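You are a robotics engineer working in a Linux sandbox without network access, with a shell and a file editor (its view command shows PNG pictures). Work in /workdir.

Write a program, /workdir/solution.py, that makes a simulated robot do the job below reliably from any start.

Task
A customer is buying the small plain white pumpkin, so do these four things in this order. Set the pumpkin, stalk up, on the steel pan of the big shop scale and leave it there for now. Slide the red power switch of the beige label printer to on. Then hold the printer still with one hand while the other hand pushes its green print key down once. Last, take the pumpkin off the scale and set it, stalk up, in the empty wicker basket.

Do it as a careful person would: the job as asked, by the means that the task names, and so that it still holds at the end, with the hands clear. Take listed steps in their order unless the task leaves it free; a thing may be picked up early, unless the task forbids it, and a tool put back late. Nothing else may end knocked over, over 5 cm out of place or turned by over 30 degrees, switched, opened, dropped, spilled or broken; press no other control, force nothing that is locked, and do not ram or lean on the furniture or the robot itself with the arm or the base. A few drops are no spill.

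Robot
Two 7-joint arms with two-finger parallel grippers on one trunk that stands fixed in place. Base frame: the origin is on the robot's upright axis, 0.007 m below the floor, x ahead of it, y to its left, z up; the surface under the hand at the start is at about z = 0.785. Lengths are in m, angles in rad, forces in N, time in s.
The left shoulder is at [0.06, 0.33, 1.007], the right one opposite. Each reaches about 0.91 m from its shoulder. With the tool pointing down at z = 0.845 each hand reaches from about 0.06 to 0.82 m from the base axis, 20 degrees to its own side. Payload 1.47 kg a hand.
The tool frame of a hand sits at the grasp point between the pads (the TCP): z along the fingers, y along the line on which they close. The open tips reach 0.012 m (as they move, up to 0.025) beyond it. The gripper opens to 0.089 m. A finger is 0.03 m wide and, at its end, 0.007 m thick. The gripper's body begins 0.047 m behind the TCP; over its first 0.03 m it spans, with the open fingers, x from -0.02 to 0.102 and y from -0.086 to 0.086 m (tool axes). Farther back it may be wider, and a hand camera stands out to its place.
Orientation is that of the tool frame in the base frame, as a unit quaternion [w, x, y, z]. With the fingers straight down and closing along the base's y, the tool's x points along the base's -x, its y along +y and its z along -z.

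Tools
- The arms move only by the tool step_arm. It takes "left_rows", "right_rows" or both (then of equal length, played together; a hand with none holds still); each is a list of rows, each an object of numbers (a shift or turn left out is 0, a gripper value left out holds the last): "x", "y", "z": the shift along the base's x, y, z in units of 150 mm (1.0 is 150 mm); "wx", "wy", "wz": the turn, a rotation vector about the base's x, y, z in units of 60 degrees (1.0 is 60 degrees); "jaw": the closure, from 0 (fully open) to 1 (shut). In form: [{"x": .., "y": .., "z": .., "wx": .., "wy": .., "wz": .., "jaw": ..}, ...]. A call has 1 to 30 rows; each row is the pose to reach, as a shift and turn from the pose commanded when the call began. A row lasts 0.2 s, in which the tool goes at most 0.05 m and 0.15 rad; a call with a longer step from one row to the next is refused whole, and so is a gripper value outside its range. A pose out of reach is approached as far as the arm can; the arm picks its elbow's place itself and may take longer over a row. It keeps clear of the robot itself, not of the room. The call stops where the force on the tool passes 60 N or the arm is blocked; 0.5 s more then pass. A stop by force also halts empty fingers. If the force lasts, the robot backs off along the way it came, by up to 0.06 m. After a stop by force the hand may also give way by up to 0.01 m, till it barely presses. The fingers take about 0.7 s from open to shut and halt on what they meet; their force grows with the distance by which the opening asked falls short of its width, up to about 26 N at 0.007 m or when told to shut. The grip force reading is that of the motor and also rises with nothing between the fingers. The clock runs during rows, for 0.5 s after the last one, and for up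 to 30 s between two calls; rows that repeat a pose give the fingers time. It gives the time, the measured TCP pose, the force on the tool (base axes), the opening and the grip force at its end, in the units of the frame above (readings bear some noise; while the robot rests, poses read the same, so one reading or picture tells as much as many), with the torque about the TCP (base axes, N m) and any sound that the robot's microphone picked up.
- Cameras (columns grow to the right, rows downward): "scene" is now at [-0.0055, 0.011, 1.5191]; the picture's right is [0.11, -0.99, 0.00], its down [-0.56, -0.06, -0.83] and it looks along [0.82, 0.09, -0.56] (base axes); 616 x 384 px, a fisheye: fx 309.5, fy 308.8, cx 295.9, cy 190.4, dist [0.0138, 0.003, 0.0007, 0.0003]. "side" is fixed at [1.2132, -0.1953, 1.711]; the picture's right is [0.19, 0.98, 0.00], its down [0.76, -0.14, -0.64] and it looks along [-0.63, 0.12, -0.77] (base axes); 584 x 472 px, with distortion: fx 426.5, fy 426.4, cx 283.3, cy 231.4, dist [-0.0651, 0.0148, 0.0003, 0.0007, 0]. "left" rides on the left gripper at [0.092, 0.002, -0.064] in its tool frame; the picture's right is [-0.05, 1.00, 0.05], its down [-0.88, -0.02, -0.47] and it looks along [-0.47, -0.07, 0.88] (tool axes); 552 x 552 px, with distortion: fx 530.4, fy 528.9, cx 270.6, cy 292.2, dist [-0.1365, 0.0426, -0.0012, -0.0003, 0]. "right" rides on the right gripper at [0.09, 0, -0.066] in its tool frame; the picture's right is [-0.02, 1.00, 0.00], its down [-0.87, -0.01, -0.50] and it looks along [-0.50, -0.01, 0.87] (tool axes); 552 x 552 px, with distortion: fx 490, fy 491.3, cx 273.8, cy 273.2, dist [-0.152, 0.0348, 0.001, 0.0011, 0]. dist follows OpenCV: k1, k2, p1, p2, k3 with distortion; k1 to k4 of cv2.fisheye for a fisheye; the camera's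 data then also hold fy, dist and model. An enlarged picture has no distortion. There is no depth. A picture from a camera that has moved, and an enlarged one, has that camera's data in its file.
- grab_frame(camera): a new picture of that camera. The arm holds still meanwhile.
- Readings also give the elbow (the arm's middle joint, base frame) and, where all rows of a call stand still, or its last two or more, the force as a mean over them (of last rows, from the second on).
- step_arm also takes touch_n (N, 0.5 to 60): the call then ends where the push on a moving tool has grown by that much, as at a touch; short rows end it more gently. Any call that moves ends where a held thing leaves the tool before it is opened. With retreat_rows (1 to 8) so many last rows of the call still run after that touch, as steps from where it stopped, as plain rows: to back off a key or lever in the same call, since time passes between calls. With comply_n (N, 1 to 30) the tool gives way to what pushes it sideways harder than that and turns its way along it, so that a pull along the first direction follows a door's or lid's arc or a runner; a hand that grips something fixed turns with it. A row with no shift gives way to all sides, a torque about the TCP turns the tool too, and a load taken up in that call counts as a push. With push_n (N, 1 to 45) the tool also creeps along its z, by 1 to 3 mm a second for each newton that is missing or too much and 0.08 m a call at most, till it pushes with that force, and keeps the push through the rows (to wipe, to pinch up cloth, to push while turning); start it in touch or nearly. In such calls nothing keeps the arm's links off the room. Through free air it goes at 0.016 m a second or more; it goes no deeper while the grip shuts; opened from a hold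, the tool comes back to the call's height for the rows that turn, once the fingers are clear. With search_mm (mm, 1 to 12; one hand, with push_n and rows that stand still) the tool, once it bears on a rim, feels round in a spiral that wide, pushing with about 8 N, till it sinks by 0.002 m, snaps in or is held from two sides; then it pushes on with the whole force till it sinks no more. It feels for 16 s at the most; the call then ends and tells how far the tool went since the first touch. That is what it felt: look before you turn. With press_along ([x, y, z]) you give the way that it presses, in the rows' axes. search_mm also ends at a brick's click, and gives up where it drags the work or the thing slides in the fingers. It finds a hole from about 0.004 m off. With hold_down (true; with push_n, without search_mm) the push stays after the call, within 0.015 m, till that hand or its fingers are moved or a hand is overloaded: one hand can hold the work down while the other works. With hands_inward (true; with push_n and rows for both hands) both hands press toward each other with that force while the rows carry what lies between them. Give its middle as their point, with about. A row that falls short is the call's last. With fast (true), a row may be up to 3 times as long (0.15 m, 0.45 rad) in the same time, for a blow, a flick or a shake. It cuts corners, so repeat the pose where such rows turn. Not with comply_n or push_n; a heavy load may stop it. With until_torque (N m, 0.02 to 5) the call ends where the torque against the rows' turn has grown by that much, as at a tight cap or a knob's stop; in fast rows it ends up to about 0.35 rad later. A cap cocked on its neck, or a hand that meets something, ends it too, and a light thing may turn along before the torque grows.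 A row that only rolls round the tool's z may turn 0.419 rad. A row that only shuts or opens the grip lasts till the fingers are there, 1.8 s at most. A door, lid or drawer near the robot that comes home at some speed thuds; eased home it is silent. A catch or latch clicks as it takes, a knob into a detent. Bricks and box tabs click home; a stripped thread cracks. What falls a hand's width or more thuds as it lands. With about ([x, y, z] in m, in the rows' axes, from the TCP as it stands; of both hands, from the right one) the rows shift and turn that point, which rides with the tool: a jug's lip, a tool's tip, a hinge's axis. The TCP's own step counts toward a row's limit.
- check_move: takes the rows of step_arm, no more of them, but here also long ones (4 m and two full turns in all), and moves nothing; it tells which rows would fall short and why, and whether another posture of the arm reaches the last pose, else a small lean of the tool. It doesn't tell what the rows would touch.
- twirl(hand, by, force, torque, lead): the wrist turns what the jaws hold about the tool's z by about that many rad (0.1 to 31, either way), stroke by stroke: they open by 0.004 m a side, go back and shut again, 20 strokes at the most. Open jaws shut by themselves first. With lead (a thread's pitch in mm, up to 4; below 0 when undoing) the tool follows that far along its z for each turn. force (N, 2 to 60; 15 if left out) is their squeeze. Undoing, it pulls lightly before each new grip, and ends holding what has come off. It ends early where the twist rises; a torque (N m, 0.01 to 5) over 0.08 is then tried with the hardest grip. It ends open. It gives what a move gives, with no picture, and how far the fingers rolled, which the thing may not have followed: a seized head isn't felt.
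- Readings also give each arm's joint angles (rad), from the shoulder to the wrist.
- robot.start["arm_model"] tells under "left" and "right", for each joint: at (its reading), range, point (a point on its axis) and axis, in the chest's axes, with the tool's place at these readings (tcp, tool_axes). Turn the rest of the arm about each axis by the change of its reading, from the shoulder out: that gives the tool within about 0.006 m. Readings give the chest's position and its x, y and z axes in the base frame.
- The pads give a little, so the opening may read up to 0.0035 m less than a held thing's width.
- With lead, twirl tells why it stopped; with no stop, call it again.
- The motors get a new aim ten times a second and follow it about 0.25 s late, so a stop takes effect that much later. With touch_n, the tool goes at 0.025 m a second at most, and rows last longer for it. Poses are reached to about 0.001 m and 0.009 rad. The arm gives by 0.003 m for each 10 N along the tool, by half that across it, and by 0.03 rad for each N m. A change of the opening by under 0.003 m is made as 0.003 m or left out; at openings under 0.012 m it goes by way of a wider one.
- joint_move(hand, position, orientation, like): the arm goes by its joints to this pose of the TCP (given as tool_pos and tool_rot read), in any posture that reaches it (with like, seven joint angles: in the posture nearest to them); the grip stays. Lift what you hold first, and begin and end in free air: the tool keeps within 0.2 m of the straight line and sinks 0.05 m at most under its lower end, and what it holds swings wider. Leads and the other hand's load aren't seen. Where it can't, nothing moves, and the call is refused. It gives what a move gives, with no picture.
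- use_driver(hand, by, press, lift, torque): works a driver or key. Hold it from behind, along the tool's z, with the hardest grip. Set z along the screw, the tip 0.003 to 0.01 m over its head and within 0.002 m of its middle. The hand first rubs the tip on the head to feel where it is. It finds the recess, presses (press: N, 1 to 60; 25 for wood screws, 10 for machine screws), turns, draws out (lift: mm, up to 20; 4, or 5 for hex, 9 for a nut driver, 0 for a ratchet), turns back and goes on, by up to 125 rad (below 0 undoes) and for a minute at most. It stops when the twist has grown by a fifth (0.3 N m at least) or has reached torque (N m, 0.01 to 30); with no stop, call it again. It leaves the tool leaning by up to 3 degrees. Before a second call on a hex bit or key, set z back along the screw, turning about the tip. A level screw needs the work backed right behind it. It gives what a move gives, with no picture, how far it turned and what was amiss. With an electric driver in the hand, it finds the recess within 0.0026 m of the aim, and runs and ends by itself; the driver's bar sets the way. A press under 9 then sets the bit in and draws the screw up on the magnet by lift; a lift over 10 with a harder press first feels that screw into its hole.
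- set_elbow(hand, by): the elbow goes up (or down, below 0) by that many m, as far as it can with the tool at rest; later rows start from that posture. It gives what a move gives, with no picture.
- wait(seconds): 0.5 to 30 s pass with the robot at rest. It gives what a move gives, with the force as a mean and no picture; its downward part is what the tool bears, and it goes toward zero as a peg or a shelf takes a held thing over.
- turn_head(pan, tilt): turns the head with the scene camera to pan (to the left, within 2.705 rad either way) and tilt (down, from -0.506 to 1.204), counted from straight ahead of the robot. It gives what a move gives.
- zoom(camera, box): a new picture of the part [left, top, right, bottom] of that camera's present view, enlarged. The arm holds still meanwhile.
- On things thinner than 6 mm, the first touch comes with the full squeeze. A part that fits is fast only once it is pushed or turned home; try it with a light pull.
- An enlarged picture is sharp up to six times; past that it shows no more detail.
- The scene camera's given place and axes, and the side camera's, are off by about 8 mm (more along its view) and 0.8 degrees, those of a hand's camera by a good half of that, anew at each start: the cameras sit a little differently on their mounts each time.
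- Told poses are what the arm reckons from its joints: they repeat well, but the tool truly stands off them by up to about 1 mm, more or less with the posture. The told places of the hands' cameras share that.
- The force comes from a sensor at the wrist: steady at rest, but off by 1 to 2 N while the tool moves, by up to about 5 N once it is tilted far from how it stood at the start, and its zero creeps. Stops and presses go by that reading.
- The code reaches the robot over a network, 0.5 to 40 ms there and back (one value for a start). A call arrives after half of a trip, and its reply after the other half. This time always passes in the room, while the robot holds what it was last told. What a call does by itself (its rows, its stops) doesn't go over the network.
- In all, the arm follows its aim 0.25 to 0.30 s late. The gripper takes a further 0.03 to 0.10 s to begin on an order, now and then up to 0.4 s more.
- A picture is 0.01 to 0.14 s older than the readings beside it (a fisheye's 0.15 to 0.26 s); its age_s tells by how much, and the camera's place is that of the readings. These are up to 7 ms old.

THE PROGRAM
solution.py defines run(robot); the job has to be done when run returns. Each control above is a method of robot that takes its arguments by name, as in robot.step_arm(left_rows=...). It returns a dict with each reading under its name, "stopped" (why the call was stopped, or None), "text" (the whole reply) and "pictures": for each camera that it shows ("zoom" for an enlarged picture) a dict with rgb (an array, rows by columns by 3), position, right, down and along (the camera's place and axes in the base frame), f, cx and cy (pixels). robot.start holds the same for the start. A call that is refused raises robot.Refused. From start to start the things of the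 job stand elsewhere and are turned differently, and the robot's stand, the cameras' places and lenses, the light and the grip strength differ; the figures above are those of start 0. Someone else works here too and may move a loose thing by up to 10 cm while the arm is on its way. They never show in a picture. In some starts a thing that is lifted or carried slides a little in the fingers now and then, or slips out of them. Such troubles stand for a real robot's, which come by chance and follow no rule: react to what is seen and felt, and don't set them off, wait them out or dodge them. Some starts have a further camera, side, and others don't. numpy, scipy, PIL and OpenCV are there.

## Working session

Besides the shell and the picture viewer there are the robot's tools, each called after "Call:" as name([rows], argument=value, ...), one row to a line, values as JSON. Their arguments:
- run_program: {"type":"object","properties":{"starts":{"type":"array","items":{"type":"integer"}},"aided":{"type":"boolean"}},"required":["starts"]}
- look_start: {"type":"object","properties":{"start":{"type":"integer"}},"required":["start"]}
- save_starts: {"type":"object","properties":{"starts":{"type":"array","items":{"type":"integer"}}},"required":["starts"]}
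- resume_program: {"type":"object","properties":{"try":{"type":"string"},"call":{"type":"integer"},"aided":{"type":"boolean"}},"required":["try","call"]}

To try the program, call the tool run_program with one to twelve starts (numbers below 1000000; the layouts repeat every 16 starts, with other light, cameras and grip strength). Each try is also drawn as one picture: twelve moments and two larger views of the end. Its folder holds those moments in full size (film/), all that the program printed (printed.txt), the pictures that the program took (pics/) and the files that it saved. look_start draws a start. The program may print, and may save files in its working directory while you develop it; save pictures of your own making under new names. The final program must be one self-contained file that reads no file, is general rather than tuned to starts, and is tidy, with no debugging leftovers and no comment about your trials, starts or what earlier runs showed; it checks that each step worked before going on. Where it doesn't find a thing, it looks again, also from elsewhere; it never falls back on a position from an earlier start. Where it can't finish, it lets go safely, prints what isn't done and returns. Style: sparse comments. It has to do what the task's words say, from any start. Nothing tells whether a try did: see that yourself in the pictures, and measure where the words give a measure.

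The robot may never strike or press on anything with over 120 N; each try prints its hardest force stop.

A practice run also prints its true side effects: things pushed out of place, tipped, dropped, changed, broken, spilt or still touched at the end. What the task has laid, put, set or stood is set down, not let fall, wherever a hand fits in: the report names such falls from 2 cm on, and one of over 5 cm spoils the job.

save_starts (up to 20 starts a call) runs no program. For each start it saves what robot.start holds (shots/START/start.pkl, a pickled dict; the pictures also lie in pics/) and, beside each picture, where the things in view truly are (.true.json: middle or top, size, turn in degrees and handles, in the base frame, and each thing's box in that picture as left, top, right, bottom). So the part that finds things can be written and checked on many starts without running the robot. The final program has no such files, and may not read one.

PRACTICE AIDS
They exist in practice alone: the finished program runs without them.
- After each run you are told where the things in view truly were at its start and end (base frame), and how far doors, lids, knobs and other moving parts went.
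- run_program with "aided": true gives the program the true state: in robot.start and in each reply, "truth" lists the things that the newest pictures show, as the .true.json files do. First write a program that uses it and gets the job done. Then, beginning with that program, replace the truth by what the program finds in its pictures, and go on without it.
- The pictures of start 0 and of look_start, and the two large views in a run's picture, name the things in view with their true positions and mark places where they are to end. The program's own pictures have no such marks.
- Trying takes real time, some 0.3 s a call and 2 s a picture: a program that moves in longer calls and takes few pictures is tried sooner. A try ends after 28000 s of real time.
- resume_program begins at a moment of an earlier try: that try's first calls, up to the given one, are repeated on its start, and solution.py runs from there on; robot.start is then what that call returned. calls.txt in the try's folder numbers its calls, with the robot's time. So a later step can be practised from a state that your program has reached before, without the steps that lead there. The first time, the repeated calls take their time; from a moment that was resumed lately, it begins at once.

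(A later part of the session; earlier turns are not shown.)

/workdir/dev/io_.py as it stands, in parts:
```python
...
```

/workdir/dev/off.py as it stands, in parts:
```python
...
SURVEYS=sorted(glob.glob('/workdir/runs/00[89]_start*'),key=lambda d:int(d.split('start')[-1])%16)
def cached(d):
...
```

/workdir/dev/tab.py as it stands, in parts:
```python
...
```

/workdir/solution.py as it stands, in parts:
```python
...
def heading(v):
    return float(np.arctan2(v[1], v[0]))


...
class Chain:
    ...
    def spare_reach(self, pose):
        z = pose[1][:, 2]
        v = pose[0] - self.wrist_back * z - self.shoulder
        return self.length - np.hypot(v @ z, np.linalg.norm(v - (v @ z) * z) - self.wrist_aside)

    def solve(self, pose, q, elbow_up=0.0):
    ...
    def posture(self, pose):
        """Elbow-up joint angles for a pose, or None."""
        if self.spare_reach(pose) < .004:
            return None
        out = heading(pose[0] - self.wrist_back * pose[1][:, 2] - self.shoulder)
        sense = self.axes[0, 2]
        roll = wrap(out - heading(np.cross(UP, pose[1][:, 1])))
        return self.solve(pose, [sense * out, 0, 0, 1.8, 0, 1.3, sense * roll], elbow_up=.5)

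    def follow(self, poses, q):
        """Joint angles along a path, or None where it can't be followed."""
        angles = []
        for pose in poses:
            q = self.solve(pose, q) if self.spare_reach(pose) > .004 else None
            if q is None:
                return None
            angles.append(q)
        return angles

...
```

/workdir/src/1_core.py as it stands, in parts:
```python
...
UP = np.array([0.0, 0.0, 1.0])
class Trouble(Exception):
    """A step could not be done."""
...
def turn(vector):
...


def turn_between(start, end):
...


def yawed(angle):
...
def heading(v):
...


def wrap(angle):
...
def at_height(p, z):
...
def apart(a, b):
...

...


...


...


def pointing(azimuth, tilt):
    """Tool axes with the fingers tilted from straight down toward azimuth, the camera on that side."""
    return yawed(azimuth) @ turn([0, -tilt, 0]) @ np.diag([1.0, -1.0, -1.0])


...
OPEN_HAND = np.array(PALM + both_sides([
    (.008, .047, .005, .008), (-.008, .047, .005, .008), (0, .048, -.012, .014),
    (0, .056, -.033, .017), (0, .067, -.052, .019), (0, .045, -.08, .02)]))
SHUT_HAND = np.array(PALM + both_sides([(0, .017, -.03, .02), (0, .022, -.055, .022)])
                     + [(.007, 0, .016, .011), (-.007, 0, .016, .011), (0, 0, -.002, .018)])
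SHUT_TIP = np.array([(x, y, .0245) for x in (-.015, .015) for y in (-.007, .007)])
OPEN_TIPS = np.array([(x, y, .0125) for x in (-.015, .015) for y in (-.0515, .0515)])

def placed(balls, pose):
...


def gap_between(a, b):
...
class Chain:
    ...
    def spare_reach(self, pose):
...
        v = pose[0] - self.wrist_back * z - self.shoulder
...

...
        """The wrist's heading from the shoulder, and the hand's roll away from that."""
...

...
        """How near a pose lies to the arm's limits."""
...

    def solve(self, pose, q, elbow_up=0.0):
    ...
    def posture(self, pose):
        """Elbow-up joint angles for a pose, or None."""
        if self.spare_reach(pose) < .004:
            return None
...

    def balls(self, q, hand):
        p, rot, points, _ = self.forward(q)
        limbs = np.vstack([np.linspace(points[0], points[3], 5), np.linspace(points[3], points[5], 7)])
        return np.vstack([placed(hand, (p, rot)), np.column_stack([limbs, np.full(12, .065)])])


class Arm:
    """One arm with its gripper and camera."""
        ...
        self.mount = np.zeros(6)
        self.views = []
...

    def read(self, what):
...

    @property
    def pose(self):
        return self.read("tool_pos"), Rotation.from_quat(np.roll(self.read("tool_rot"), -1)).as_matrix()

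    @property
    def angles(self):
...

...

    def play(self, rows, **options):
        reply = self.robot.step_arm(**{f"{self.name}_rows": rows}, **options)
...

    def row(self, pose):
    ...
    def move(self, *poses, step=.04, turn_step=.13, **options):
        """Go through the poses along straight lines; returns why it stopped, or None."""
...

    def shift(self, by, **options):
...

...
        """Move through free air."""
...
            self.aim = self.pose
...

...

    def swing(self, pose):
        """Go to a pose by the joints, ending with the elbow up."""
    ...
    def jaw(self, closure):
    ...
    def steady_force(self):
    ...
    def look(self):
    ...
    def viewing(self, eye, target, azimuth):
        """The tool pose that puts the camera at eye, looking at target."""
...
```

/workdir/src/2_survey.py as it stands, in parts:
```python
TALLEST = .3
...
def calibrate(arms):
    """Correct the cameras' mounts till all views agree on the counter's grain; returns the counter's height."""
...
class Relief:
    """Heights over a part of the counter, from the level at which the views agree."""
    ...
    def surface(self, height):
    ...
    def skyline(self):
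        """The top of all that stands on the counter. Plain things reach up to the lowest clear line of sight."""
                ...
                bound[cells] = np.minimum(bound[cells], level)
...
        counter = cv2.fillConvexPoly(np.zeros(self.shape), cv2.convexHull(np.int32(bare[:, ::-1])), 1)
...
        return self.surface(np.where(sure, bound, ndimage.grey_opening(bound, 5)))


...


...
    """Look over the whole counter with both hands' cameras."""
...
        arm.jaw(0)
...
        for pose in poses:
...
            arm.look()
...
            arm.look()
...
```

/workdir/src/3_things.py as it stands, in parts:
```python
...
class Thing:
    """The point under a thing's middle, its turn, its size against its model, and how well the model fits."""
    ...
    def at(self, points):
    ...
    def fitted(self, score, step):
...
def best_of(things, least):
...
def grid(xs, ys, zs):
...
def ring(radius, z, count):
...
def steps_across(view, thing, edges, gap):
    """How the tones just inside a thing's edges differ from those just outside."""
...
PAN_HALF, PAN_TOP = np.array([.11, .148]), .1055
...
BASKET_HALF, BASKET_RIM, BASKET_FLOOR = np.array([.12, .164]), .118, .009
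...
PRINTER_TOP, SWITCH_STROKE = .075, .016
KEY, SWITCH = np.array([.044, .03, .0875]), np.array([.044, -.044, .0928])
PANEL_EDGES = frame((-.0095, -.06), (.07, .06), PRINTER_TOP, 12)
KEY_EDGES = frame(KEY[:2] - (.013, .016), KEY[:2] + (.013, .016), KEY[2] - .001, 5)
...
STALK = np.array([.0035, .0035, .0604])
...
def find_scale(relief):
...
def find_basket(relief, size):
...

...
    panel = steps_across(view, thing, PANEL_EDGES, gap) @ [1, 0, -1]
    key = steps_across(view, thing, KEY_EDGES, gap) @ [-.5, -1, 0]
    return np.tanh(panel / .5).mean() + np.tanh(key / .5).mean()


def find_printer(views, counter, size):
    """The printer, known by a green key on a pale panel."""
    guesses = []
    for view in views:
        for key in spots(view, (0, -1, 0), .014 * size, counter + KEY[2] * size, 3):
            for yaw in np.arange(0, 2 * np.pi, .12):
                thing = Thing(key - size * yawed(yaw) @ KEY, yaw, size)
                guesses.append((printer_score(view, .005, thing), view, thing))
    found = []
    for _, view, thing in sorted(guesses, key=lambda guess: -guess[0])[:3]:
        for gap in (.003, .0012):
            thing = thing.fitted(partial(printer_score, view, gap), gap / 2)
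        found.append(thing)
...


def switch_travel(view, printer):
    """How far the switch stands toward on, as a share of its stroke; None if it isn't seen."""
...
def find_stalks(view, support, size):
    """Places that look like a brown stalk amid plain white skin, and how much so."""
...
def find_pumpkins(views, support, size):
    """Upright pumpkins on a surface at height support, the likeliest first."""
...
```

View /workdir/dev/m.png

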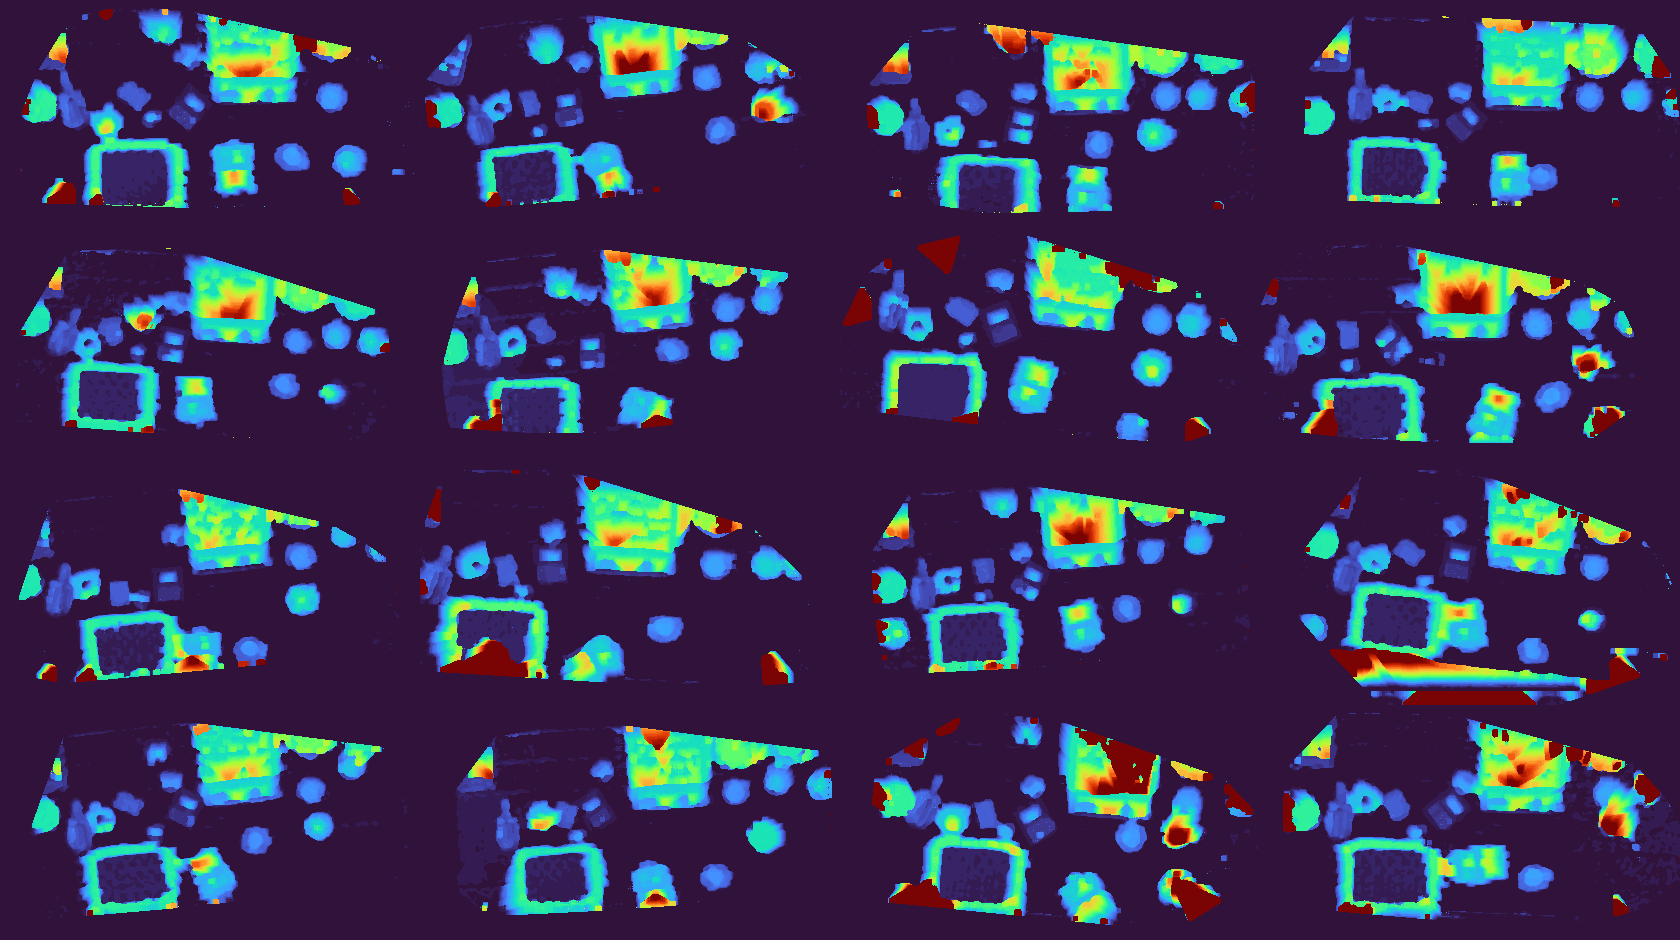

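```bash
cd /workdir && python3 - <<'EOF'
p='/workdir/src/2_survey.py'; s=open(p).read()
s=s.replace("""        bare = np.argwhere(ndimage.binary_opening(sure & (height < .01), np.ones((9, 9))))
        on_counter = cv2.fillConvexPoly(np.zeros(self.shape), cv2.convexHull(np.int32(bare[:, ::-1])), 1)
        bound = ndimage.median_filter(bound, 3) * on_counter
        return self.surface(np.where(sure, bound, ndimage.grey_opening(bound, 5)))
""","""        bare = np.argwhere(ndimage.grey_opening(sure & (height < .01), 17))
        counter = cv2.fillConvexPoly(np.zeros(self.shape), cv2.convexHull(np.int32(bare[:, ::-1])), 1)
        bound = np.where(np.maximum.accumulate(counter), ndimage.median_filter(bound, 3), -TALLEST)
        return self.surface(np.where(sure, bound, ndimage.grey_opening(bound, 5)))


# Camera place, spot looked at and the hand's azimuth for the left arm; the right one mirrors them.
STATIONS = [((.50, .53, 1.48), (.58, .57), .9), ((.34, .55, 1.51), (.32, .58), .8), ((.37, .42, 1.51), (.31, .43), .1),
            ((.56, .34, 1.47), (.68, .33), .2), ((.40, .27, 1.51), (.34, .27), -.3),
            ((.52, .14, 1.47), (.70, .08), -.5), ((.37, .08, 1.49), (.34, .05), -1.2)]


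def survey(arms):
    \"\"\"Look over the whole counter with both hands' cameras.\"\"\"
    rounds = [[arm.viewing(np.multiply(eye, (1, arm.side, 1)), (x, y * arm.side, .78), azimuth * arm.side)
               for eye, (x, y), azimuth in STATIONS] for arm in arms]
    for arm, poses in zip(arms, rounds):
        arm.jaw(0)
        arm.go((at_height(arm.aim[0], max(arm.aim[0][2], 1.18)), arm.aim[1]))
        arm.swing(poses[0])
    for arm, poses in zip(arms, rounds):
        for pose in poses:
            arm.go(pose)
            arm.look()
        arm.swing(poses[1])
    counter = calibrate(arms)
    for arm, poses in zip(arms, rounds):
        for way in (-1, 1):
            arm.swing((np.array([.42, arm.side * (.28 + .13 * way), counter + TALLEST + .06]),
                       pointing(1.8 * way * arm.side, 0)))
            arm.look()
        arm.swing(arm.rest(counter))
    return Relief([view for arm in arms for view in arm.views[1:]], calibrate(arms), (.1, -.84), (1.06, .84))
""")
open(p,'w').write(s)

p='/workdir/src/1_core.py'; s=open(p).read()
s=s.replace("""    return float(np.arctan2(v[1], v[0]))
""","""    return np.arctan2(v[..., 1], v[..., 0])
""")
s=s.replace("""        z = pose[1][:, 2]
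        v = pose[0] - self.wrist_back * z - self.shoulder
        return self.length - np.hypot(v @ z, np.linalg.norm(v - (v @ z) * z) - self.wrist_aside)
""","""        z = pose[1][..., 2]
        v = pose[0] - self.wrist_back * z - self.shoulder
        return self.length - np.hypot((v * z).sum(-1), np.linalg.norm(np.cross(v, z), axis=-1) - self.wrist_aside)

    def bearing(self, pose):
        \"\"\"The wrist's heading from the shoulder, and the hand's roll away from that.\"\"\"
        out = heading(pose[0] - self.wrist_back * pose[1][..., 2] - self.shoulder)
        return out, wrap(out - heading(np.cross(UP, pose[1][..., 1])))

    def strain(self, pose):
        \"\"\"How near a pose lies to the arm's limits.\"\"\"
        spare, roll = self.spare_reach(pose), abs(self.bearing(pose)[1])
        return shortfall(spare, .012, .05) + shortfall(self.length - spare, .22, .3) + shortfall(-roll, -2.7, -1.5)
""")
s=s.replace("""        out = heading(pose[0] - self.wrist_back * pose[1][:, 2] - self.shoulder)
        sense = self.axes[0, 2]
        roll = wrap(out - heading(np.cross(UP, pose[1][:, 1])))
        return self.solve(pose, [sense * out, 0, 0, 1.8, 0, 1.3, sense * roll], elbow_up=.5)
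""","""        out, roll = np.multiply(self.bearing(pose), self.axes[0, 2])
        return self.solve(pose, [out, 0, 0, 1.8, 0, 1.3, roll], elbow_up=.5)
""")
s=s[:s.index("    def follow(")]+s[s.index("    def balls("):]
s=s.replace('''def pointing(azimuth''','''def shortfall(value, least, ample):
    """A cost that grows from 0 at ample to 1 at least, and is infinite below."""
    return np.where(value < least, np.inf, (np.maximum(ample - value, 0) / (ample - least)) ** 2)


def moved(pose, by):
    return pose[0] + by, pose[1]


def backed(pose, distance):
    return moved(pose, -distance * pose[1][..., 2])


def pointing(azimuth''')
s=s.replace("""def placed(balls, pose):
    return np.column_stack([pose[0] + balls[:, :3] @ pose[1].T, balls[:, 3]])
""","""def placed(balls, pose):
    centres = pose[0][..., None, :] + balls[:, :3] @ np.swapaxes(pose[1], -1, -2)
    return np.concatenate([centres, balls[:, 3:] + 0 * centres[..., :1]], -1)
""")
s=s.replace("""    def shift(self, by, **options):
        return self.move((self.aim[0] + by, self.aim[1]), **options)
""","""    def shift(self, by, **options):
        return self.move(moved(self.aim, by), **options)

    def go(self, *poses, **options):
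        \"\"\"Move through free air.\"\"\"
        if self.move(*poses, **options) or np.linalg.norm(self.pose[0] - self.aim[0]) > .01:
            self.aim = self.pose
            raise Trouble(f"the {self.name} arm was held up on its way")

    def rest(self, counter):
        return np.array([.32, .68 * self.side, counter + TALLEST + .12]), pointing(.9 * self.side, .3)
""")
open(p,'w').write(s)
EOF
cat > src/4_room.py <<'EOF'
# ---------------------------------------------------------------- planning

def walls(inner, outer, bottom, top):
    (a, b), (c, d) = inner, outer
    return [((x0, y0, bottom), (x1, y1, top))
            for x0, x1, y0, y1 in ((a, c, -d, d), (-c, -a, -d, d), (-c, c, b, d), (-c, c, -d, -b))]


# The known things as boxes (low corner, high corner) at size 1.
BOXES = {
    "counter": [((-2, -2, -1), (2, 2, 0))],
    "scale": [((-.198, -.155, 0), (.13, .155, .072)), ((-.125, -.155, 0), (.13, .155, PAN_TOP)),
              ((.11, -.12, 0), (.25, .12, .5))],
    "basket": walls((.097, .142), (.12, .165), 0, .06) + walls((.105, .151), (.128, .172), .06, .123),
    "printer": [((-.103, -.061, 0), (.07, .061, PRINTER_TOP)), ((-.103, -.061, 0), (-.008, .061, .083)),
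                ((-.026, -.018, 0), (-.014, .018, .098)), ((.07, -.02, 0), (.1, .02, .05)),
                ((.031, .0135, 0), (.057, .046, KEY[2])), ((.033, -.05, 0), (.055, -.023, SWITCH[2]))],
    "pumpkin": [((-.045, -.05, 0), (.045, .053, .068))]}


class Room:
    """The things of the job, and everything else that the hands must keep clear of."""

    def __init__(self, relief, **things):
        self.things = dict(things, counter=Thing(relief.corner * UP))
        self.corner, self.voxel, self.counter = relief.corner, 2 * relief.CELL, relief.corner[2]
        top = relief.skyline()
        height = top[..., 2] - self.counter
        self.bare = (top * [1, 1, 0] + self.counter * UP)[::12, ::12][
            ndimage.minimum_filter(abs(height) < .006, 37, mode="constant")[::12, ::12]]
        for name, thing in things.items():
            local = thing.local(top)[..., :2]
            low, high = np.min(BOXES[name], (0, 1))[:2], np.max(BOXES[name], (0, 1))[:2]
            height[np.linalg.norm(local - np.clip(local, low, high), axis=2) < .018] = 0
        height = np.maximum(ndimage.grey_opening(height, 3), ndimage.maximum_filter(
            ndimage.grey_opening(height * (height > .16), 5), 5))[::2, ::2]
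        levels = np.arange(80) * self.voxel
        self.free = ndimage.distance_transform_edt((levels > height[..., None]) | (height[..., None] < .012))

    def clearance(self, balls, above=-np.inf, ignoring=()):
        """The least gap around each set of balls; what reaches no higher than above doesn't count."""
        centres = balls[..., :3]
        cells = np.moveaxis((centres - self.corner) / self.voxel, -1, 0)
        gap = ndimage.map_coordinates(self.free, cells, order=1, mode="nearest") * self.voxel
        for name, thing in self.things.items():
            local = thing.local(centres)
            for low, high in BOXES[name] if name not in ignoring else ():
                if thing.at(high)[2] > above:
                    gap = np.minimum(gap, thing.size * np.linalg.norm(local - np.clip(local, low, high), axis=-1))
        return (gap - balls[..., 3]).min(-1)

    def route(self, chain, start, end, hand, margin, other, ignoring=()):
        """Poses from above start to above end that keep margin from the room and clear of the other arm."""
        spin = np.subtract(*chain.bearing(end)) - np.subtract(*chain.bearing(start))
        tip, shift = turn_between(start[1], yawed(-spin) @ end[1]), end[0] - start[0]
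        shares = np.linspace(0, 1, 4 + int(max(np.linalg.norm(shift) / .03, abs(spin) / .11)))
        rots = np.array([yawed(share * spin) @ turn(share * tip) @ start[1] for share in shares])
        rises, paths = np.arange(0, .45, .01), []
        for bow in (0, .07, -.07, .14, -.14, .22, -.22):
            aside = bow * yawed(heading(shift))[:, 1]
            places = start[0] + np.outer(shares, shift) + np.outer(4 * shares * (1 - shares), aside)
            balls = placed(hand, (places + rises[:, None, None] * UP, rots))
            clear = self.clearance(balls, ignoring=ignoring) > margin
            if clear[-1].all():
                z = places[:, 2] + ndimage.maximum_filter1d(rises[np.argmax(clear, 0)], 3)
                places[:, 2] = np.minimum(np.maximum.accumulate(z), np.maximum.accumulate(z[::-1])[::-1])
                paths.append((abs(bow) + places[:, 2].max() + places[:, 2].mean(), list(zip(places, rots))))
        for _, path in sorted(paths, key=lambda item: item[0]):
            if all(self.admits(chain, pose, hand, other) for pose in [end] + path[::-1]):
                return path
        return None

    def admits(self, chain, pose, hand, other):
        q = chain.posture(pose)
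        if q is None:
            return False
        balls = chain.balls(q, hand)
        return gap_between(balls, other) > .01 and self.clearance(balls[-5:]) > .01


# A wide pumpkin fits the jaws only with their line leaning: its width at size 1 for each lean.
JAW_SPAN = .0888
WIDTHS = {-20: .087, -10: .0866, 0: .0863, 10: .0861, 20: .0854, 25: .0845, 30: .0825, 35: .0815, 40: .0805}
GRASP_CENTRE = np.array([-.0006, .002, .0325])
APPROACH = .09


class Grip:
    """A way to hold the pumpkin: the lean of the jaws' line, the side that the hand comes from, and its tilt."""

    def __init__(self, size, lean, side, tilt):
        self.lean = lean
        axes = yawed(np.interp(lean, (10, 30), (0, .14))) @ turn([0, -np.radians(lean), 0])
        self.rot = axes @ pointing(side * np.pi / 2, np.radians(tilt))
        lowest = (size * GRASP_CENTRE + OPEN_TIPS @ self.rot.T)[:, 2].min()
        self.offset = size * GRASP_CENTRE + axes[:, 2] * max(0, (.003 - lowest) / axes[2, 2])
        play = JAW_SPAN - size * WIDTHS[lean]
        self.cost = 8 * shortfall(play, -.001, .003) + (lean / 35) ** 2 + .3 * ((tilt - 20) / 20) ** 2
        self.swept = np.vstack([placed(OPEN_HAND, backed((np.zeros(3), np.eye(3)), distance))
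                                for distance in np.linspace(0, APPROACH, 4)])
        body = (size * ring(.018, .033, 6) - self.offset) @ self.rot
        self.loaded = np.vstack([OPEN_HAND, np.column_stack([body, np.full(6, .034 * size)])])

    def pose(self, foot, rot):
        return foot + rot @ self.offset, rot @ self.rot

    def on(self, pumpkin):
        return self.pose(pumpkin.foot, yawed(pumpkin.yaw))


def handling_costs(room, arms, grips, placings):
    """For each arm, grip and placing of the pumpkin: how awkward it is to take or leave it there."""
    feet, rots = np.array([p.foot for p in placings]), np.array([yawed(p.yaw) for p in placings])
    costs = np.zeros((len(arms), len(grips), len(placings)))
    for i, grip in enumerate(grips):
        pose = grip.pose(feet, rots)
        costs[:, i] = [np.max([arm.chain.strain(p) for p in (pose, moved(pose, .05 * UP), backed(pose, APPROACH))], 0)
                       for arm in arms]
        near = np.isfinite(costs[:, i]).any(0)
        gap = room.clearance(placed(grip.swept, (pose[0][near], pose[1][near])), feet[0, 2] + .012, ["pumpkin"])
        costs[:, i, near] += 3 * shortfall(gap, -.002, .025)
    return costs


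def transfers(room, arms, grips, pumpkin, site, later_site=None):
    """Ways (arm, grip, placing) to bring the pumpkin to a site, the best first."""
    own = np.array([grip.cost for grip in grips])[:, None]
    there = handling_costs(room, arms, grips, site)
    total = handling_costs(room, arms, grips, [pumpkin]) + own + there - [p.fit for p in site]
    if later_site:
        onward = (handling_costs(room, arms, grips, later_site) - [p.fit for p in later_site]).min(2, keepdims=True)
        total += np.minimum((there + own + onward).min((0, 1)), 30)
    for _ in range(40):
        a, g, p = np.unravel_index(np.argmin(total), total.shape)
        if np.isinf(total[a, g, p]):
            return
        total[a, g] = np.inf
        yield arms[a], grips[g], site[p]


def fingertip(rot, direction):
    """The part of the shut fingers' end that leads in a direction, from the TCP."""
    corners = SHUT_TIP @ np.swapaxes(rot, -1, -2)
    weights = np.exp(corners @ direction / .001)[..., None]
    return (weights * corners).sum(-2) / weights.sum(-2)


def finger_postures(yaw):
    return np.array([yawed(yaw + azimuth) @ turn([0, -tilt, 0]) @ pointing(roll, 0)
                     for azimuth in np.arange(12) * np.pi / 6 for tilt in (.15, .35, .55, .75)
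                     for roll in np.arange(8) * np.pi / 4])


def pressing(rots, spot):
    """Poses that put the shut fingers down on a spot, and their costs."""
    return (spot - fingertip(rots, -UP), rots), rots[:, 2, 1] ** 2 + 1 - rots[:, 2, 2] ** 2


def sliding(rots, printer):
    """Poses that put the shut fingers against the off side of the switch, and their costs."""
    way = yawed(printer.yaw)[:, 1]
    lead, sole = fingertip(rots, way), (SHUT_TIP @ rots[:, 2].T).min(0)
    places = printer.at((SWITCH[0], SWITCH[1] - .0055, PRINTER_TOP)) + np.column_stack([-lead[:, :2], .005 - sole])
    fits = (lead[:, 2] - sole < .007) & (rots[..., 2] @ way > -.01)
    askew = 2 * (rots[..., 0] @ way) * (rots[..., 1] @ way)
    return (places, rots), np.where(fits, 2 * askew ** 2 + 1 - rots[:, 2, 2] ** 2, np.inf)


def two_handed(room, arms, hold_spots, pushes, push_costs, stroke):
    """Ways (holder, its pose, pusher, its pose) to hold the printer down while working it, the best first."""
    def usable(arm, poses, costs, shifts):
        balls = np.concatenate([placed(SHUT_HAND, moved(poses, shift)) for shift in shifts], 1)
        costs = (costs + arm.chain.strain(poses) + arm.chain.strain(backed(poses, APPROACH))
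                 + shortfall(room.clearance(balls, ignoring=["printer"]), .01, .04)
                 + shortfall(room.clearance(placed(SHUT_HAND[:-3], poses)), .004, .012)
                 + shortfall(-(poses[1] @ arm.lens_axis)[:, 2], .6, .8))
        return [(costs[i], (poses[0][i], poses[1][i]), balls[i]) for i in np.argsort(costs)[:120] if costs[i] < 9]

    pairs = []
    for (holder, pusher), spot in itertools.product((arms, arms[::-1]), hold_spots):
        holds = usable(holder, *pressing(pushes[1], spot), [0])
        for (a, hold, held), (b, push, swept) in itertools.product(holds, usable(pusher, pushes, push_costs, stroke)):
            spread = holder.side * (backed(hold, .27)[0] - backed(push, .27)[0])[1]
            if spread > .08:
                cost = a + b + shortfall(spread, .08, .25) + 3 * shortfall(gap_between(held, swept), .012, .035)
                pairs.append((cost, holder, hold, pusher, push))
    for cost, holder, hold, pusher, push in sorted(pairs, key=lambda pair: pair[0])[:200]:
        q = holder.chain.posture(hold)
        if cost < np.inf and q is not None and room.admits(pusher.chain, push, SHUT_HAND,
                                                           holder.chain.balls(q, SHUT_HAND)):
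            yield holder, hold, pusher, push


EOF
cat > src/5_job.py <<'EOF'
# ---------------------------------------------------------------- the job

class Job:
    def __init__(self, robot):
        self.readings = dict(robot.start)
        self.arms = [Arm(robot, name, self.readings) for name in ("right", "left")]
        self.room, self.things = None, {}
        self.jammed = []

    def look_around(self):
        for _ in range(2):
            relief = survey(self.arms)
            if self.recognise(relief):
                return
        raise Trouble("not all things of the job are to be seen")

    def recognise(self, relief):
        counter, scale = relief.corner[2], find_scale(relief)
        printer = scale and find_printer(relief.views, counter, scale.size)
        basket = printer and find_basket(relief, printer.size)
        pumpkins = basket and find_pumpkins(relief.views, counter, printer.size)
        if pumpkins:
            self.room = Room(relief, scale=scale, basket=basket, printer=printer, pumpkin=pumpkins[0])
            self.things = self.room.things
        return bool(pumpkins)

    # ---- getting about

    def other(self, arm):
        return self.arms[arm is self.arms[0]]

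    def other_balls(self, arm):
        other = self.other(arm)
        return other.chain.balls(other.angles, other.hand)

    def travel(self, arm, pose):
        """Bring the empty hand to a pose; False if there is no way."""
        for margin in (.05, .025, .008):
            path = self.room.route(arm.chain, arm.aim, pose, arm.hand, margin, self.other_balls(arm))
            if path:
                for leg in (path[:1], path[1:], [pose]):
                    if len(leg) > 1 or np.linalg.norm(leg[0][0] - arm.aim[0]) > .001:
                        arm.go(*leg, step=.045 if len(leg) > 1 else .02)
                return True
        return False

    def park(self, arm):
        rest = arm.rest(self.room.counter)
        if np.linalg.norm(arm.aim[0] - rest[0]) > .02 and not self.travel(arm, rest):
            arm.move((at_height(arm.aim[0], rest[0][2]), arm.aim[1]))
            arm.swing(rest)

    def look_down(self, spot, height, arm=None):
        """A picture from straight above a spot, by the given arm or else the nearer one."""
        arms = [arm] if arm else sorted(self.arms, key=lambda a: apart(a.chain.shoulder, spot) + apart(a.aim[0], spot))
        for arm, rise, swivel in itertools.product(arms, (0, .06, -.05, .13, .2), (0, .7, -.7)):
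            pose = arm.viewing(spot + (height + rise) * UP, spot, heading(spot - arm.chain.shoulder) + swivel)
            if arm.chain.spare_reach(pose) > .008 and self.room.clearance(placed(OPEN_HAND, pose)) > .03:
                self.park(self.other(arm))
                if self.travel(arm, pose):
                    if arm.hand is not OPEN_HAND:
                        arm.jaw(0)
                    return arm.look()
        return None

    def search(self, name, find, arm=None):
        """Find a thing anew from straight above it, looking farther round as need be."""
        last = self.things[name].foot
        spots = [(last, .27), (last, .45)] + [(last + aside, .45) for aside in ring(.2, 0, 6)]
        for spot, height in spots:
            for _ in range(3):
                view = self.look_down(spot, height, arm)
                found = view and find(view)
                if not found:
                    break
                self.things[name] = found
                if apart(found.foot, spot) < .02 and height < .3:
                    return found, view
                spot, height = found.foot, .27
        raise Trouble(f"the {name} is not to be found")

    # ---- the pumpkin

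    def inside(self, name, half, place, margin):
        return bool((abs(self.things[name].local(place)[:2]) < half - margin).all())

    def pumpkin_in(self, view):
        known = self.things["pumpkin"]
        return best_of((p for p in find_pumpkins([view], known.foot[2], known.size)
                        if abs(p.size / known.size - 1) < .06), .45)

    def placings(self, feet, centre, spread):
        """The pumpkin at each of these feet and turned every way; the nearer to centre, the better."""
        return [Thing(foot, yaw, self.things["pumpkin"].size, -(apart(foot, centre) / spread) ** 2)
                for foot in feet for yaw in np.arange(24) * np.pi / 12]

    def pan_site(self):
        scale = self.things["scale"]
        return self.placings(scale.at(grid((-.04, -.02, 0), np.linspace(-.07, .07, 5), PAN_TOP)), scale.foot, .09)

    def basket_site(self):
        basket = self.things["basket"]
        feet = basket.at(grid((-.025, 0, .025), np.linspace(-.06, .06, 5), BASKET_FLOOR))
        return self.placings(feet, basket.foot, .12)

    def counter_site(self):
        middle = self.things["scale"].foot * [.6, 0, 1]
        return self.placings(sorted(self.room.bare, key=partial(apart, middle))[:16], middle, .4)

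    def carry_route(self, arm, grip, start, goal):
        rest = self.other(arm).rest(self.room.counter)
        parked = self.other(arm).chain.balls(self.other(arm).chain.posture(rest), OPEN_HAND)
        return self.room.route(arm.chain, start, moved(grip.on(goal), .035 * UP), grip.loaded, .03, parked, ["pumpkin"])

    def plan(self, site, later_site):
        pumpkin = self.things["pumpkin"]
        grips = [Grip(pumpkin.size, *way) for way in itertools.product(WIDTHS, (1, -1), (0, 12, 20, 28, 36))]
        grips = [grip for grip in grips if grip.cost < np.inf]
        for grip in grips:
            grip.cost += 2 * sum(grip.lean <= lean + 4 + 10 * (lean < 10) for lean in self.jammed)
        for sites in ((site, later_site), (self.counter_site(), site)):
            for arm, grip, goal in transfers(self.room, self.arms, grips, pumpkin, *sites) if sites[0] else ():
                if self.carry_route(arm, grip, moved(grip.on(pumpkin), .035 * UP), goal):
                    return arm, grip, goal
        raise Trouble("no hand can get at the pumpkin")

    def bring_pumpkin(self, arrived, site, later_site=None):
        for _ in range(9):
            pumpkin, _ = self.search("pumpkin", self.pumpkin_in)
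            if arrived(pumpkin.foot):
                return
            arm, grip, goal = self.plan(site(), later_site and later_site())
            if self.pick(arm, grip) and self.carry(arm, grip, goal):
                self.set_down(arm, grip.on(goal)[0][2])
                self.things["pumpkin"] = goal
        raise Trouble("the pumpkin didn't get there")

    def pick(self, arm, grip):
        pumpkin = self.things["pumpkin"]
        pose = grip.on(pumpkin)
        self.park(self.other(arm))
        arm.jaw(0)
        if not self.travel(arm, backed(pose, APPROACH)):
            raise Trouble("there is no way to the pumpkin")
        arm.move(backed(pose, .06), step=.005, touch_n=4)
        stalks, likeness = find_stalks(arm.look(), pumpkin.foot[2], pumpkin.size)
        if any(apart(stalk, pumpkin.at(STALK)) < .006 for stalk in stalks[likeness > 1]):
            if arm.move(pose, step=.003, touch_n=6):
                arm.move(backed(arm.aim, .0015))
            if np.linalg.norm(arm.aim[0] - pose[0]) > .008:
                self.jammed.append(grip.lean)
            elif arm.jaw(1) > .07 * pumpkin.size:
                return True
        arm.jaw(0)
        arm.go(backed(pose, APPROACH), step=.01)
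        return False

    def carry(self, arm, grip, goal):
        width = arm.read("width")
        stopped = arm.shift(.035 * UP, step=.007)
        path = [] if stopped else self.carry_route(arm, grip, arm.aim, goal)
        if path is None:
            raise Trouble("there is no way for the pumpkin")
        for leg in (path[:1], path[1:], [moved(grip.on(goal), .035 * UP)]):
            stopped = stopped or arm.move(*leg, step=.02, turn_step=.12)
        if arm.read("width") < width - .02:
            self.things["pumpkin"] = replace(self.things["pumpkin"], foot=at_height(arm.pose[0], self.room.counter))
            arm.jaw(0)
            arm.move(backed(arm.aim, .05), step=.01)
            return False
        if stopped:
            raise Trouble("the pumpkin met something on its way")
        return True

    def set_down(self, arm, z):
        """Lower the load till it is borne, at a TCP height of about z, and let go."""
        hanging = arm.steady_force()[2]
        for _ in range(8):
            arm.move((at_height(arm.aim[0], z - .015), arm.aim[1]), step=.0012, touch_n=2)
            if arm.steady_force()[2] - hanging > 1.5:
                break
        else:
            raise Trouble("nothing bears the pumpkin")
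        arm.jaw(0)
        arm.move(backed(arm.aim, .04), step=.005)
        arm.move(backed(arm.aim, APPROACH - .04), step=.02)

    def weigh(self):
        self.bring_pumpkin(lambda foot: self.inside("scale", PAN_HALF, foot, .05), self.pan_site, self.basket_site)

    def pack(self):
        self.bring_pumpkin(lambda foot: self.inside("basket", BASKET_HALF, foot, .05), self.basket_site)

    # ---- the printer

    def printer_in(self, view):
        return find_printer([view], self.room.counter, self.things["printer"].size)

    def printer_stands(self, arm):
        """Whether this arm's camera sees the printer where it was found."""
        printer = self.things["printer"]
        now = printer.fitted(partial(printer_score, arm.look(), .003), .001)
        return now.fit > .5 and apart(now.at(KEY), printer.at(KEY)) < .008

    def hold_printer(self, hold_spots, pushes, costs, stroke, force):
        """Press the printer down with one hand and bring the other near its push; None if the printer has moved."""
        printer = self.things["printer"]
        ways = two_handed(self.room, self.arms, printer.at(hold_spots), pushes, costs, stroke)
        for holder, hold, pusher, push in ways:
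            self.park(pusher)
            holder.jaw(1)
            pusher.jaw(1)
            hover = moved(hold, .012 * UP)
            if self.travel(holder, backed(hover, APPROACH)):
                break
        else:
            raise Trouble("both hands can't get at the printer")
        if not self.printer_stands(holder):
            return None
        if (not holder.move(hover, step=.005, touch_n=3) and holder.shift(-.02 * UP, step=.0012, touch_n=3)
                and abs(holder.aim[0][2] - hold[0][2]) < .006):
            holder.play([{"z": 0.0}] * 8, push_n=force, press_along=[0, 0, -1], hold_down=True)
            if self.travel(pusher, backed(moved(push, stroke[0]), APPROACH)) and self.printer_stands(pusher):
                return holder, pusher, push
        self.lift_off(holder)
        return None

    def lift_off(self, arm):
        arm.aim = arm.pose
        arm.shift(.02 * UP, step=.005)
        arm.move(backed(arm.aim, APPROACH), step=.03)

    def switch_on(self):
        for force in (18, 18, 26, 34, 40, None):
            printer, view = self.search("printer", self.printer_in)
            if (switch_travel(view, printer) or 0) > .85:
                return
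            way = yawed(printer.yaw)[:, 1]
            stroke = [-.006 * way, (SWITCH_STROKE * printer.size + .004) * way]
            hands = force and self.hold_printer(grid(.011, (.02, .04), PRINTER_TOP),
                                                *sliding(finger_postures(printer.yaw), printer), stroke, force)
            if hands:
                holder, pusher, push = hands
                if not pusher.move(moved(push, stroke[0]), step=.005, touch_n=3):
                    self.slide(pusher, push, way, SWITCH_STROKE * printer.size, force)
                self.lift_off(pusher)
                self.lift_off(holder)
        raise Trouble("the switch doesn't go to on")

    def slide(self, arm, touch, way, stroke, force):
        """Push till the switch has gone its stroke and stands firm, or till it takes more than force."""
        idle = arm.steady_force()
        arm.move(touch, step=.002)
        for _ in range(26):
            before = arm.pose[0]
            stopped = arm.shift(.002 * way)
            push, gone = (idle - arm.read("force")) @ way, (arm.pose[0] - touch[0]) @ way
            firm = (arm.pose[0] - before) @ way < .0012 and push > 5
            if stopped or push > force or gone > stroke + (-.001 if firm else .004):
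                break
        arm.move(moved(arm.pose, -.005 * way), step=.003)

    def print_label(self):
        forces = [7, 15, 28]
        for _ in range(6):
            printer, _ = self.search("printer", self.printer_in)
            stroke = [.008 * UP, -.005 * UP]
            hands = self.hold_printer(grid(.011, (-.02, -.04), PRINTER_TOP),
                                      *pressing(finger_postures(printer.yaw), printer.at(KEY)), stroke, 14)
            if not hands:
                continue
            holder, pusher, push = hands
            pressed = (not pusher.move(moved(push, stroke[0]), step=.005, touch_n=3)
                       and self.press(pusher, forces.pop(0)))
            self.lift_off(pusher)
            self.lift_off(holder)
            if pressed:
                return
            if not forces:
                break
        raise Trouble("the print key doesn't go down")

    def press(self, arm, force):
        depths = np.r_[np.linspace(.0015, .016 + force / 1500, 18), .01, 0]
        arm.play([arm.row(moved(arm.aim, -depth * UP)) for depth in depths], touch_n=force, retreat_rows=2)
        return "click" in self.readings["text"]

    def stand_clear(self):
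        for arm in self.arms:
            self.park(arm)


def run(robot):
    job = Job(robot)
    steps = [("finding the things", job.look_around), ("setting the pumpkin on the scale", job.weigh),
             ("switching the printer on", job.switch_on), ("pushing the print key", job.print_label),
             ("setting the pumpkin in the basket", job.pack), ("taking the hands clear", job.stand_clear)]
    for i, (_, step) in enumerate(steps):
        try:
            step()
        except (Trouble, robot.Refused) as trouble:
            print(f"Stopped: {trouble}. Not done: {', '.join(name for name, _ in steps[i:])}.")
            return
    print("Done.")
EOF
python3 - <<'EOF'
p='/workdir/src/3_things.py'; s=open(p).read()
s=s.replace('''def find_printer(views, counter, size):
    """The printer, known by a green key on a pale panel."""
    guesses = []

    def score(view, gap, thing):
        panel = steps_across(view, thing, PANEL_EDGES, gap) @ [1, 0, -1]
        key = steps_across(view, thing, KEY_EDGES, gap) @ [-.5, -1, 0]
        return np.tanh(panel / .5).mean() + np.tanh(key / .5).mean()

''','''def printer_score(view, gap, thing):
    panel = steps_across(view, thing, PANEL_EDGES, gap) @ [1, 0, -1]
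    key = steps_across(view, thing, KEY_EDGES, gap) @ [-.5, -1, 0]
    return np.tanh(panel / .5).mean() + np.tanh(key / .5).mean()


def find_printer(views, counter, size):
    """The printer, known by a green key on a pale panel."""
    guesses = []
''').replace("guesses.append((score(view, .005","guesses.append((printer_score(view, .005").replace("partial(score, view, gap), gap / 2","partial(printer_score, view, gap), gap / 2")
open(p,'w').write(s)
p='/workdir/src/1_core.py'; s=open(p).read()
s=s.replace('''    def play(self''','''    @property
    def hand(self):
        return OPEN_HAND if self.read("width") > .02 else SHUT_HAND

    def play(self''')
open(p,'w').write(s)
EOF
cat > dev/t13.py <<'EOF'
from off import *
def desc(arm,pose):
    z=pose[1][:,2]; return '%s tilt%2d roll%4.1f sp%.3f'%(arm.name[0],np.degrees(np.arccos(-z[2])),arm.chain.bearing(pose)[1],arm.chain.spare_reach(pose))
def mkjob(d):
    arms,T,z,R=cached(d); J=Job.__new__(Job); J.arms=arms; J.jammed=[]; assert J.recognise(R); return J,T
if __name__=='__main__':
  for d in SURVEYS:
    J,T=mkjob(d); o=d[-2:]+' s%.3f'%J.things['pumpkin'].size; t=time.time()
    for sites in ((J.pan_site(),J.basket_site()),(J.basket_site(),None)):
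        try: arm,g,goal=J.plan(*sites)
        except Trouble as e: o+=str(e); break
        p=J.things['pumpkin']; gap=[J.room.clearance(placed(g.swept,g.on(x)),x.foot[2]+.012,['pumpkin'])*1e3 for x in (p,goal)]
        path=J.carry_route(arm,g,moved(g.on(p),.035*UP),goal)
        o+=' || e%d %s g%d > %s g%d %s top%.2f'%(g.lean,desc(arm,g.on(p)),gap[0],desc(arm,g.on(goal))[9:],gap[1],np.int32(J.things['scale' if sites[1] else 'basket'].local(goal.foot)[:2]*1001),max(q[0][2] for q in path)-J.room.counter); J.things['pumpkin']=goal
    print(o,'%.1fs'%(time.time()-t)); pr=J.things['printer']; way=yawed(pr.yaw)[:,1]; o='   yaw%4d'%np.degrees(wrap(pr.yaw)); t=time.time()
    for spots_,push,stroke in ((grid(.011,(.02,.04),PRINTER_TOP),sliding(finger_postures(pr.yaw),pr),[-.006*way,.02*way]),(grid(.011,(-.02,-.04),PRINTER_TOP),pressing(finger_postures(pr.yaw),pr.at(KEY)),[.008*UP,-.005*UP])):
        w=next(two_handed(J.room,J.arms,pr.at(spots_),*push,stroke),None)
        o+=' || NONE' if w is None else ' || hold %s y%.1f push %s y%.1f gap%d'%(desc(*w[:2])[:-8],w[1][1][2,1],desc(*w[2:])[:-8],w[3][1][2,1],1e3*gap_between(placed(SHUT_HAND,w[1]),placed(SHUT_HAND,moved(w[3],stroke[1]))))
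    print(o,'%.1fs'%(time.time()-t))
EOF
cd dev && python3 t13.py
```

```text
16 s1.029 || e30 r tilt35 roll-1.3 sp0.293 g91 > roll 1.1 sp0.061 g62 [0 0] top0.20 || e30 r tilt35 roll 1.1 sp0.061 g62 > roll 0.8 sp0.163 g22 [-25  30] top0.21 2.8s
   yaw   3 || hold l tilt 8 roll 1.1 y-0.1 push r tilt20 roll 0.2 y-0.3 gap32 || hold r tilt20 roll 0.3 y-0.3 push l tilt20 roll-1.4 y0.3 gap33 1.1s
17 s0.944 || e-10 r tilt37 roll 1.1 sp0.323 g95 > roll 0.2 sp0.051 g83 [-40   0] top0.17 || e10 r tilt37 roll 0.1 sp0.058 g70 > roll 0.5 sp0.034 g22 [25 30] top0.19 2.5s
   yaw  28 || hold l tilt20 roll-0.6 y0.2 push r tilt20 roll 0.2 y-0.3 gap25 || hold r tilt31 roll-1.6 y0.4 push l tilt20 roll 0.3 y0.3 gap32 0.9s
t2 s0.973 || e10 r tilt15 roll 0.7 sp0.319 g42 > roll-0.5 sp0.061 g50 [-20   0] top0.18 || e0 r tilt19 roll-0.6 sp0.067 g49 > roll 0.8 sp0.176 g22 [0 0] top0.19 3.0s
   yaw 176 || hold r tilt42 roll-1.8 y-0.5 push l tilt20 roll 0.3 y-0.3 gap37 || hold l tilt31 roll 1.4 y-0.4 push r tilt31 roll 2.1 y0.5 gap23 0.5s
19 s0.950 || e25 r tilt31 roll-1.5 sp0.360 g30 > roll 0.5 sp0.102 g33 [0 0] top0.18 || e0 r tilt27 roll 0.8 sp0.069 g32 > roll-1.4 sp0.073 g23 [-25   0] top0.19 3.1s
   yaw-178 || hold r tilt20 roll 1.5 y0.2 push l tilt20 roll-1.0 y0.3 gap37 || hold l tilt20 roll 1.5 y-0.3 push r tilt31 roll-0.5 y-0.5 gap36 0.9s
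20 s0.925 || e10 r tilt22 roll-1.0 sp0.366 g71 > roll 0.6 sp0.059 g32 [-20   0] top0.17 || e0 r tilt27 roll 0.7 sp0.061 g43 > roll 0.4 sp0.050 g16 [ 25 -30] top0.19 2.9s
   yaw-177 || hold r tilt31 roll-0.3 y-0.4 push l tilt 8 roll-0.9 y0.1 gap29 || hold l tilt42 roll 1.2 y0.5 push r tilt 8 roll-1.2 y0.1 gap33 0.9s
21 s0.938 || e-10 r tilt29 roll-0.7 sp0.256 g48 > roll 0.3 sp0.046 g62 [-40   0] top0.18 || e-10 r tilt29 roll 0.3 sp0.046 g62 > roll 0.7 sp0.061 g19 [0 0] top0.19 2.6s
   yaw  72 || hold r tilt 8 roll-1.5 y0.1 push l tilt31 roll-0.2 y0.5 gap33 || hold r tilt20 roll-0.3 y-0.3 push l tilt42 roll 1.4 y0.0 gap32 0.8s
t6 s1.040 || e0 l tilt19 roll-1.1 sp0.081 g13 > roll-1.4 sp0.090 g28 [-332  -47] top0.07 || e40 r tilt41 roll-0.6 sp0.189 g27 > roll 1.6 sp0.014 g2 [0 0] top0.21 4.0s
   yaw 158 || hold r tilt 8 roll 1.7 y-0.1 push l tilt20 roll 0.1 y0.3 gap34 || hold l tilt20 roll-0.5 y0.3 push r tilt20 roll 1.2 y-0.3 gap33 1.0s
23 s1.036 || e30 l tilt40 roll-0.5 sp0.052 g58 > roll 1.4 sp0.059 g102 [-40   0] top0.20 || e30 r tilt40 roll-1.1 sp0.057 g107 > roll-1.1 sp0.054 g26 [25 30] top0.21 2.4s
   yaw 156 || hold r tilt 8 roll 1.6 y0.0 push l tilt20 roll-0.4 y0.3 gap29 || hold l tilt31 roll 0.6 y0.4 push r tilt 8 roll-1.0 y0.1 gap33 0.9s
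24 s0.958 || e25 r tilt31 roll-1.2 sp0.373 g28 > roll 0.1 sp0.046 g53 [-40   0] top0.19 || e0 r tilt27 roll 0.4 sp0.052 g68 > roll 0.4 sp0.115 g23 [25  0] top0.19 3.0s
   yaw   1 || hold l tilt42 roll-1.8 y0.0 push r tilt20 roll 0.6 y-0.3 gap27 || hold r tilt20 roll-1.6 y0.2 push l tilt31 roll 0.6 y0.5 gap34 0.8s
25 s1.057 || e35 l tilt39 roll 0.4 sp0.267 g113 > roll 1.0 sp0.058 g113 [-40   0] top0.21 || e35 l tilt39 roll 1.0 sp0.058 g113 > roll-0.8 sp0.370 g17 [-25   0] top0.22 1.5s
   yaw -58 || hold l tilt20 roll 1.0 y0.2 push r tilt20 roll-0.9 y0.3 gap44 || hold r tilt20 roll-1.5 y0.3 push l tilt20 roll 0.1 y0.3 gap34 0.9s
26 s0.934 || e10 r tilt22 roll-0.5 sp0.356 g58 > roll 0.5 sp0.055 g54 [-40   0] top0.17 || e0 r tilt27 roll 0.6 sp0.059 g63 > roll 0.4 sp0.110 g21 [25  0] top0.19 3.2s
   yaw-165 || hold r tilt20 roll-0.1 y-0.3 push l tilt20 roll-1.1 y0.3 gap35 || hold l tilt20 roll 1.4 y-0.3 push r tilt31 roll-0.6 y-0.5 gap35 1.1s
27 s0.981 || e40 r tilt40 roll 0.4 sp0.428 g67 > roll-0.6 sp0.074 g90 [-20   0] top0.19 || e10 r tilt22 roll-0.7 sp0.051 g71 > roll-1.1 sp0.073 g23 [0 0] top0.19 3.2s
   yaw-171 || NONE || hold l tilt 8 roll-1.6 y0.1 push r tilt31 roll 0.3 y-0.5 gap31 0.5s
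28 s0.946 || e0 r tilt27 roll 1.0 sp0.333 g74 > roll 0.0 sp0.045 g45 [-20   0] top0.18 || e0 r tilt27 roll 0.0 sp0.045 g45 > roll 0.4 sp0.113 g23 [25  0] top0.19 3.0s
   yaw-149 || hold r tilt31 roll-1.0 y-0.4 push l tilt 8 roll 1.7 y-0.1 gap32 || hold l tilt20 roll-0.7 y0.3 push r tilt42 roll-1.8 y0.0 gap29 0.9s
29 s0.939 || e-10 r tilt22 roll 2.2 sp0.350 g118 > roll-0.6 sp0.055 g57 [-20   0] top0.17 || e0 r tilt27 roll-0.6 sp0.059 g57 > roll-1.6 sp0.062 g22 [-25   0] top0.19 3.3s
   yaw  15 || hold l tilt20 roll 1.1 y-0.2 push r tilt 8 roll 1.7 y0.0 gap37 || hold r tilt31 roll-0.5 y-0.5 push l tilt20 roll 1.4 y-0.3 gap35 0.9s
14 s1.033 || e30 r tilt35 roll 0.6 sp0.304 g32 > roll-0.2 sp0.079 g50 [0 0] top0.20 || e30 r tilt35 roll-0.2 sp0.079 g50 > roll-0.9 sp0.157 g20 [25  0] top0.21 2.9s
   yaw  33 || hold l tilt20 roll 1.2 y-0.2 push r tilt20 roll-0.3 y-0.3 gap39 || hold r tilt20 roll-0.3 y-0.3 push l tilt20 roll 1.5 y-0.3 gap34 0.9s
31 s1.037 || e30 r tilt35 roll-1.8 sp0.278 g33 > roll 1.4 sp0.072 g72 [0 0] top0.20 || e30 r tilt35 roll 1.4 sp0.072 g72 > roll 0.7 sp0.132 g24 [-25  30] top0.23 3.0s
   yaw  99 || hold r tilt31 roll-1.2 y0.0 push l tilt 8 roll-0.8 y0.0 gap33 || hold r tilt42 roll-0.8 y-0.5 push l tilt 8 roll 0.8 y-0.1 gap34 0.8s
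```

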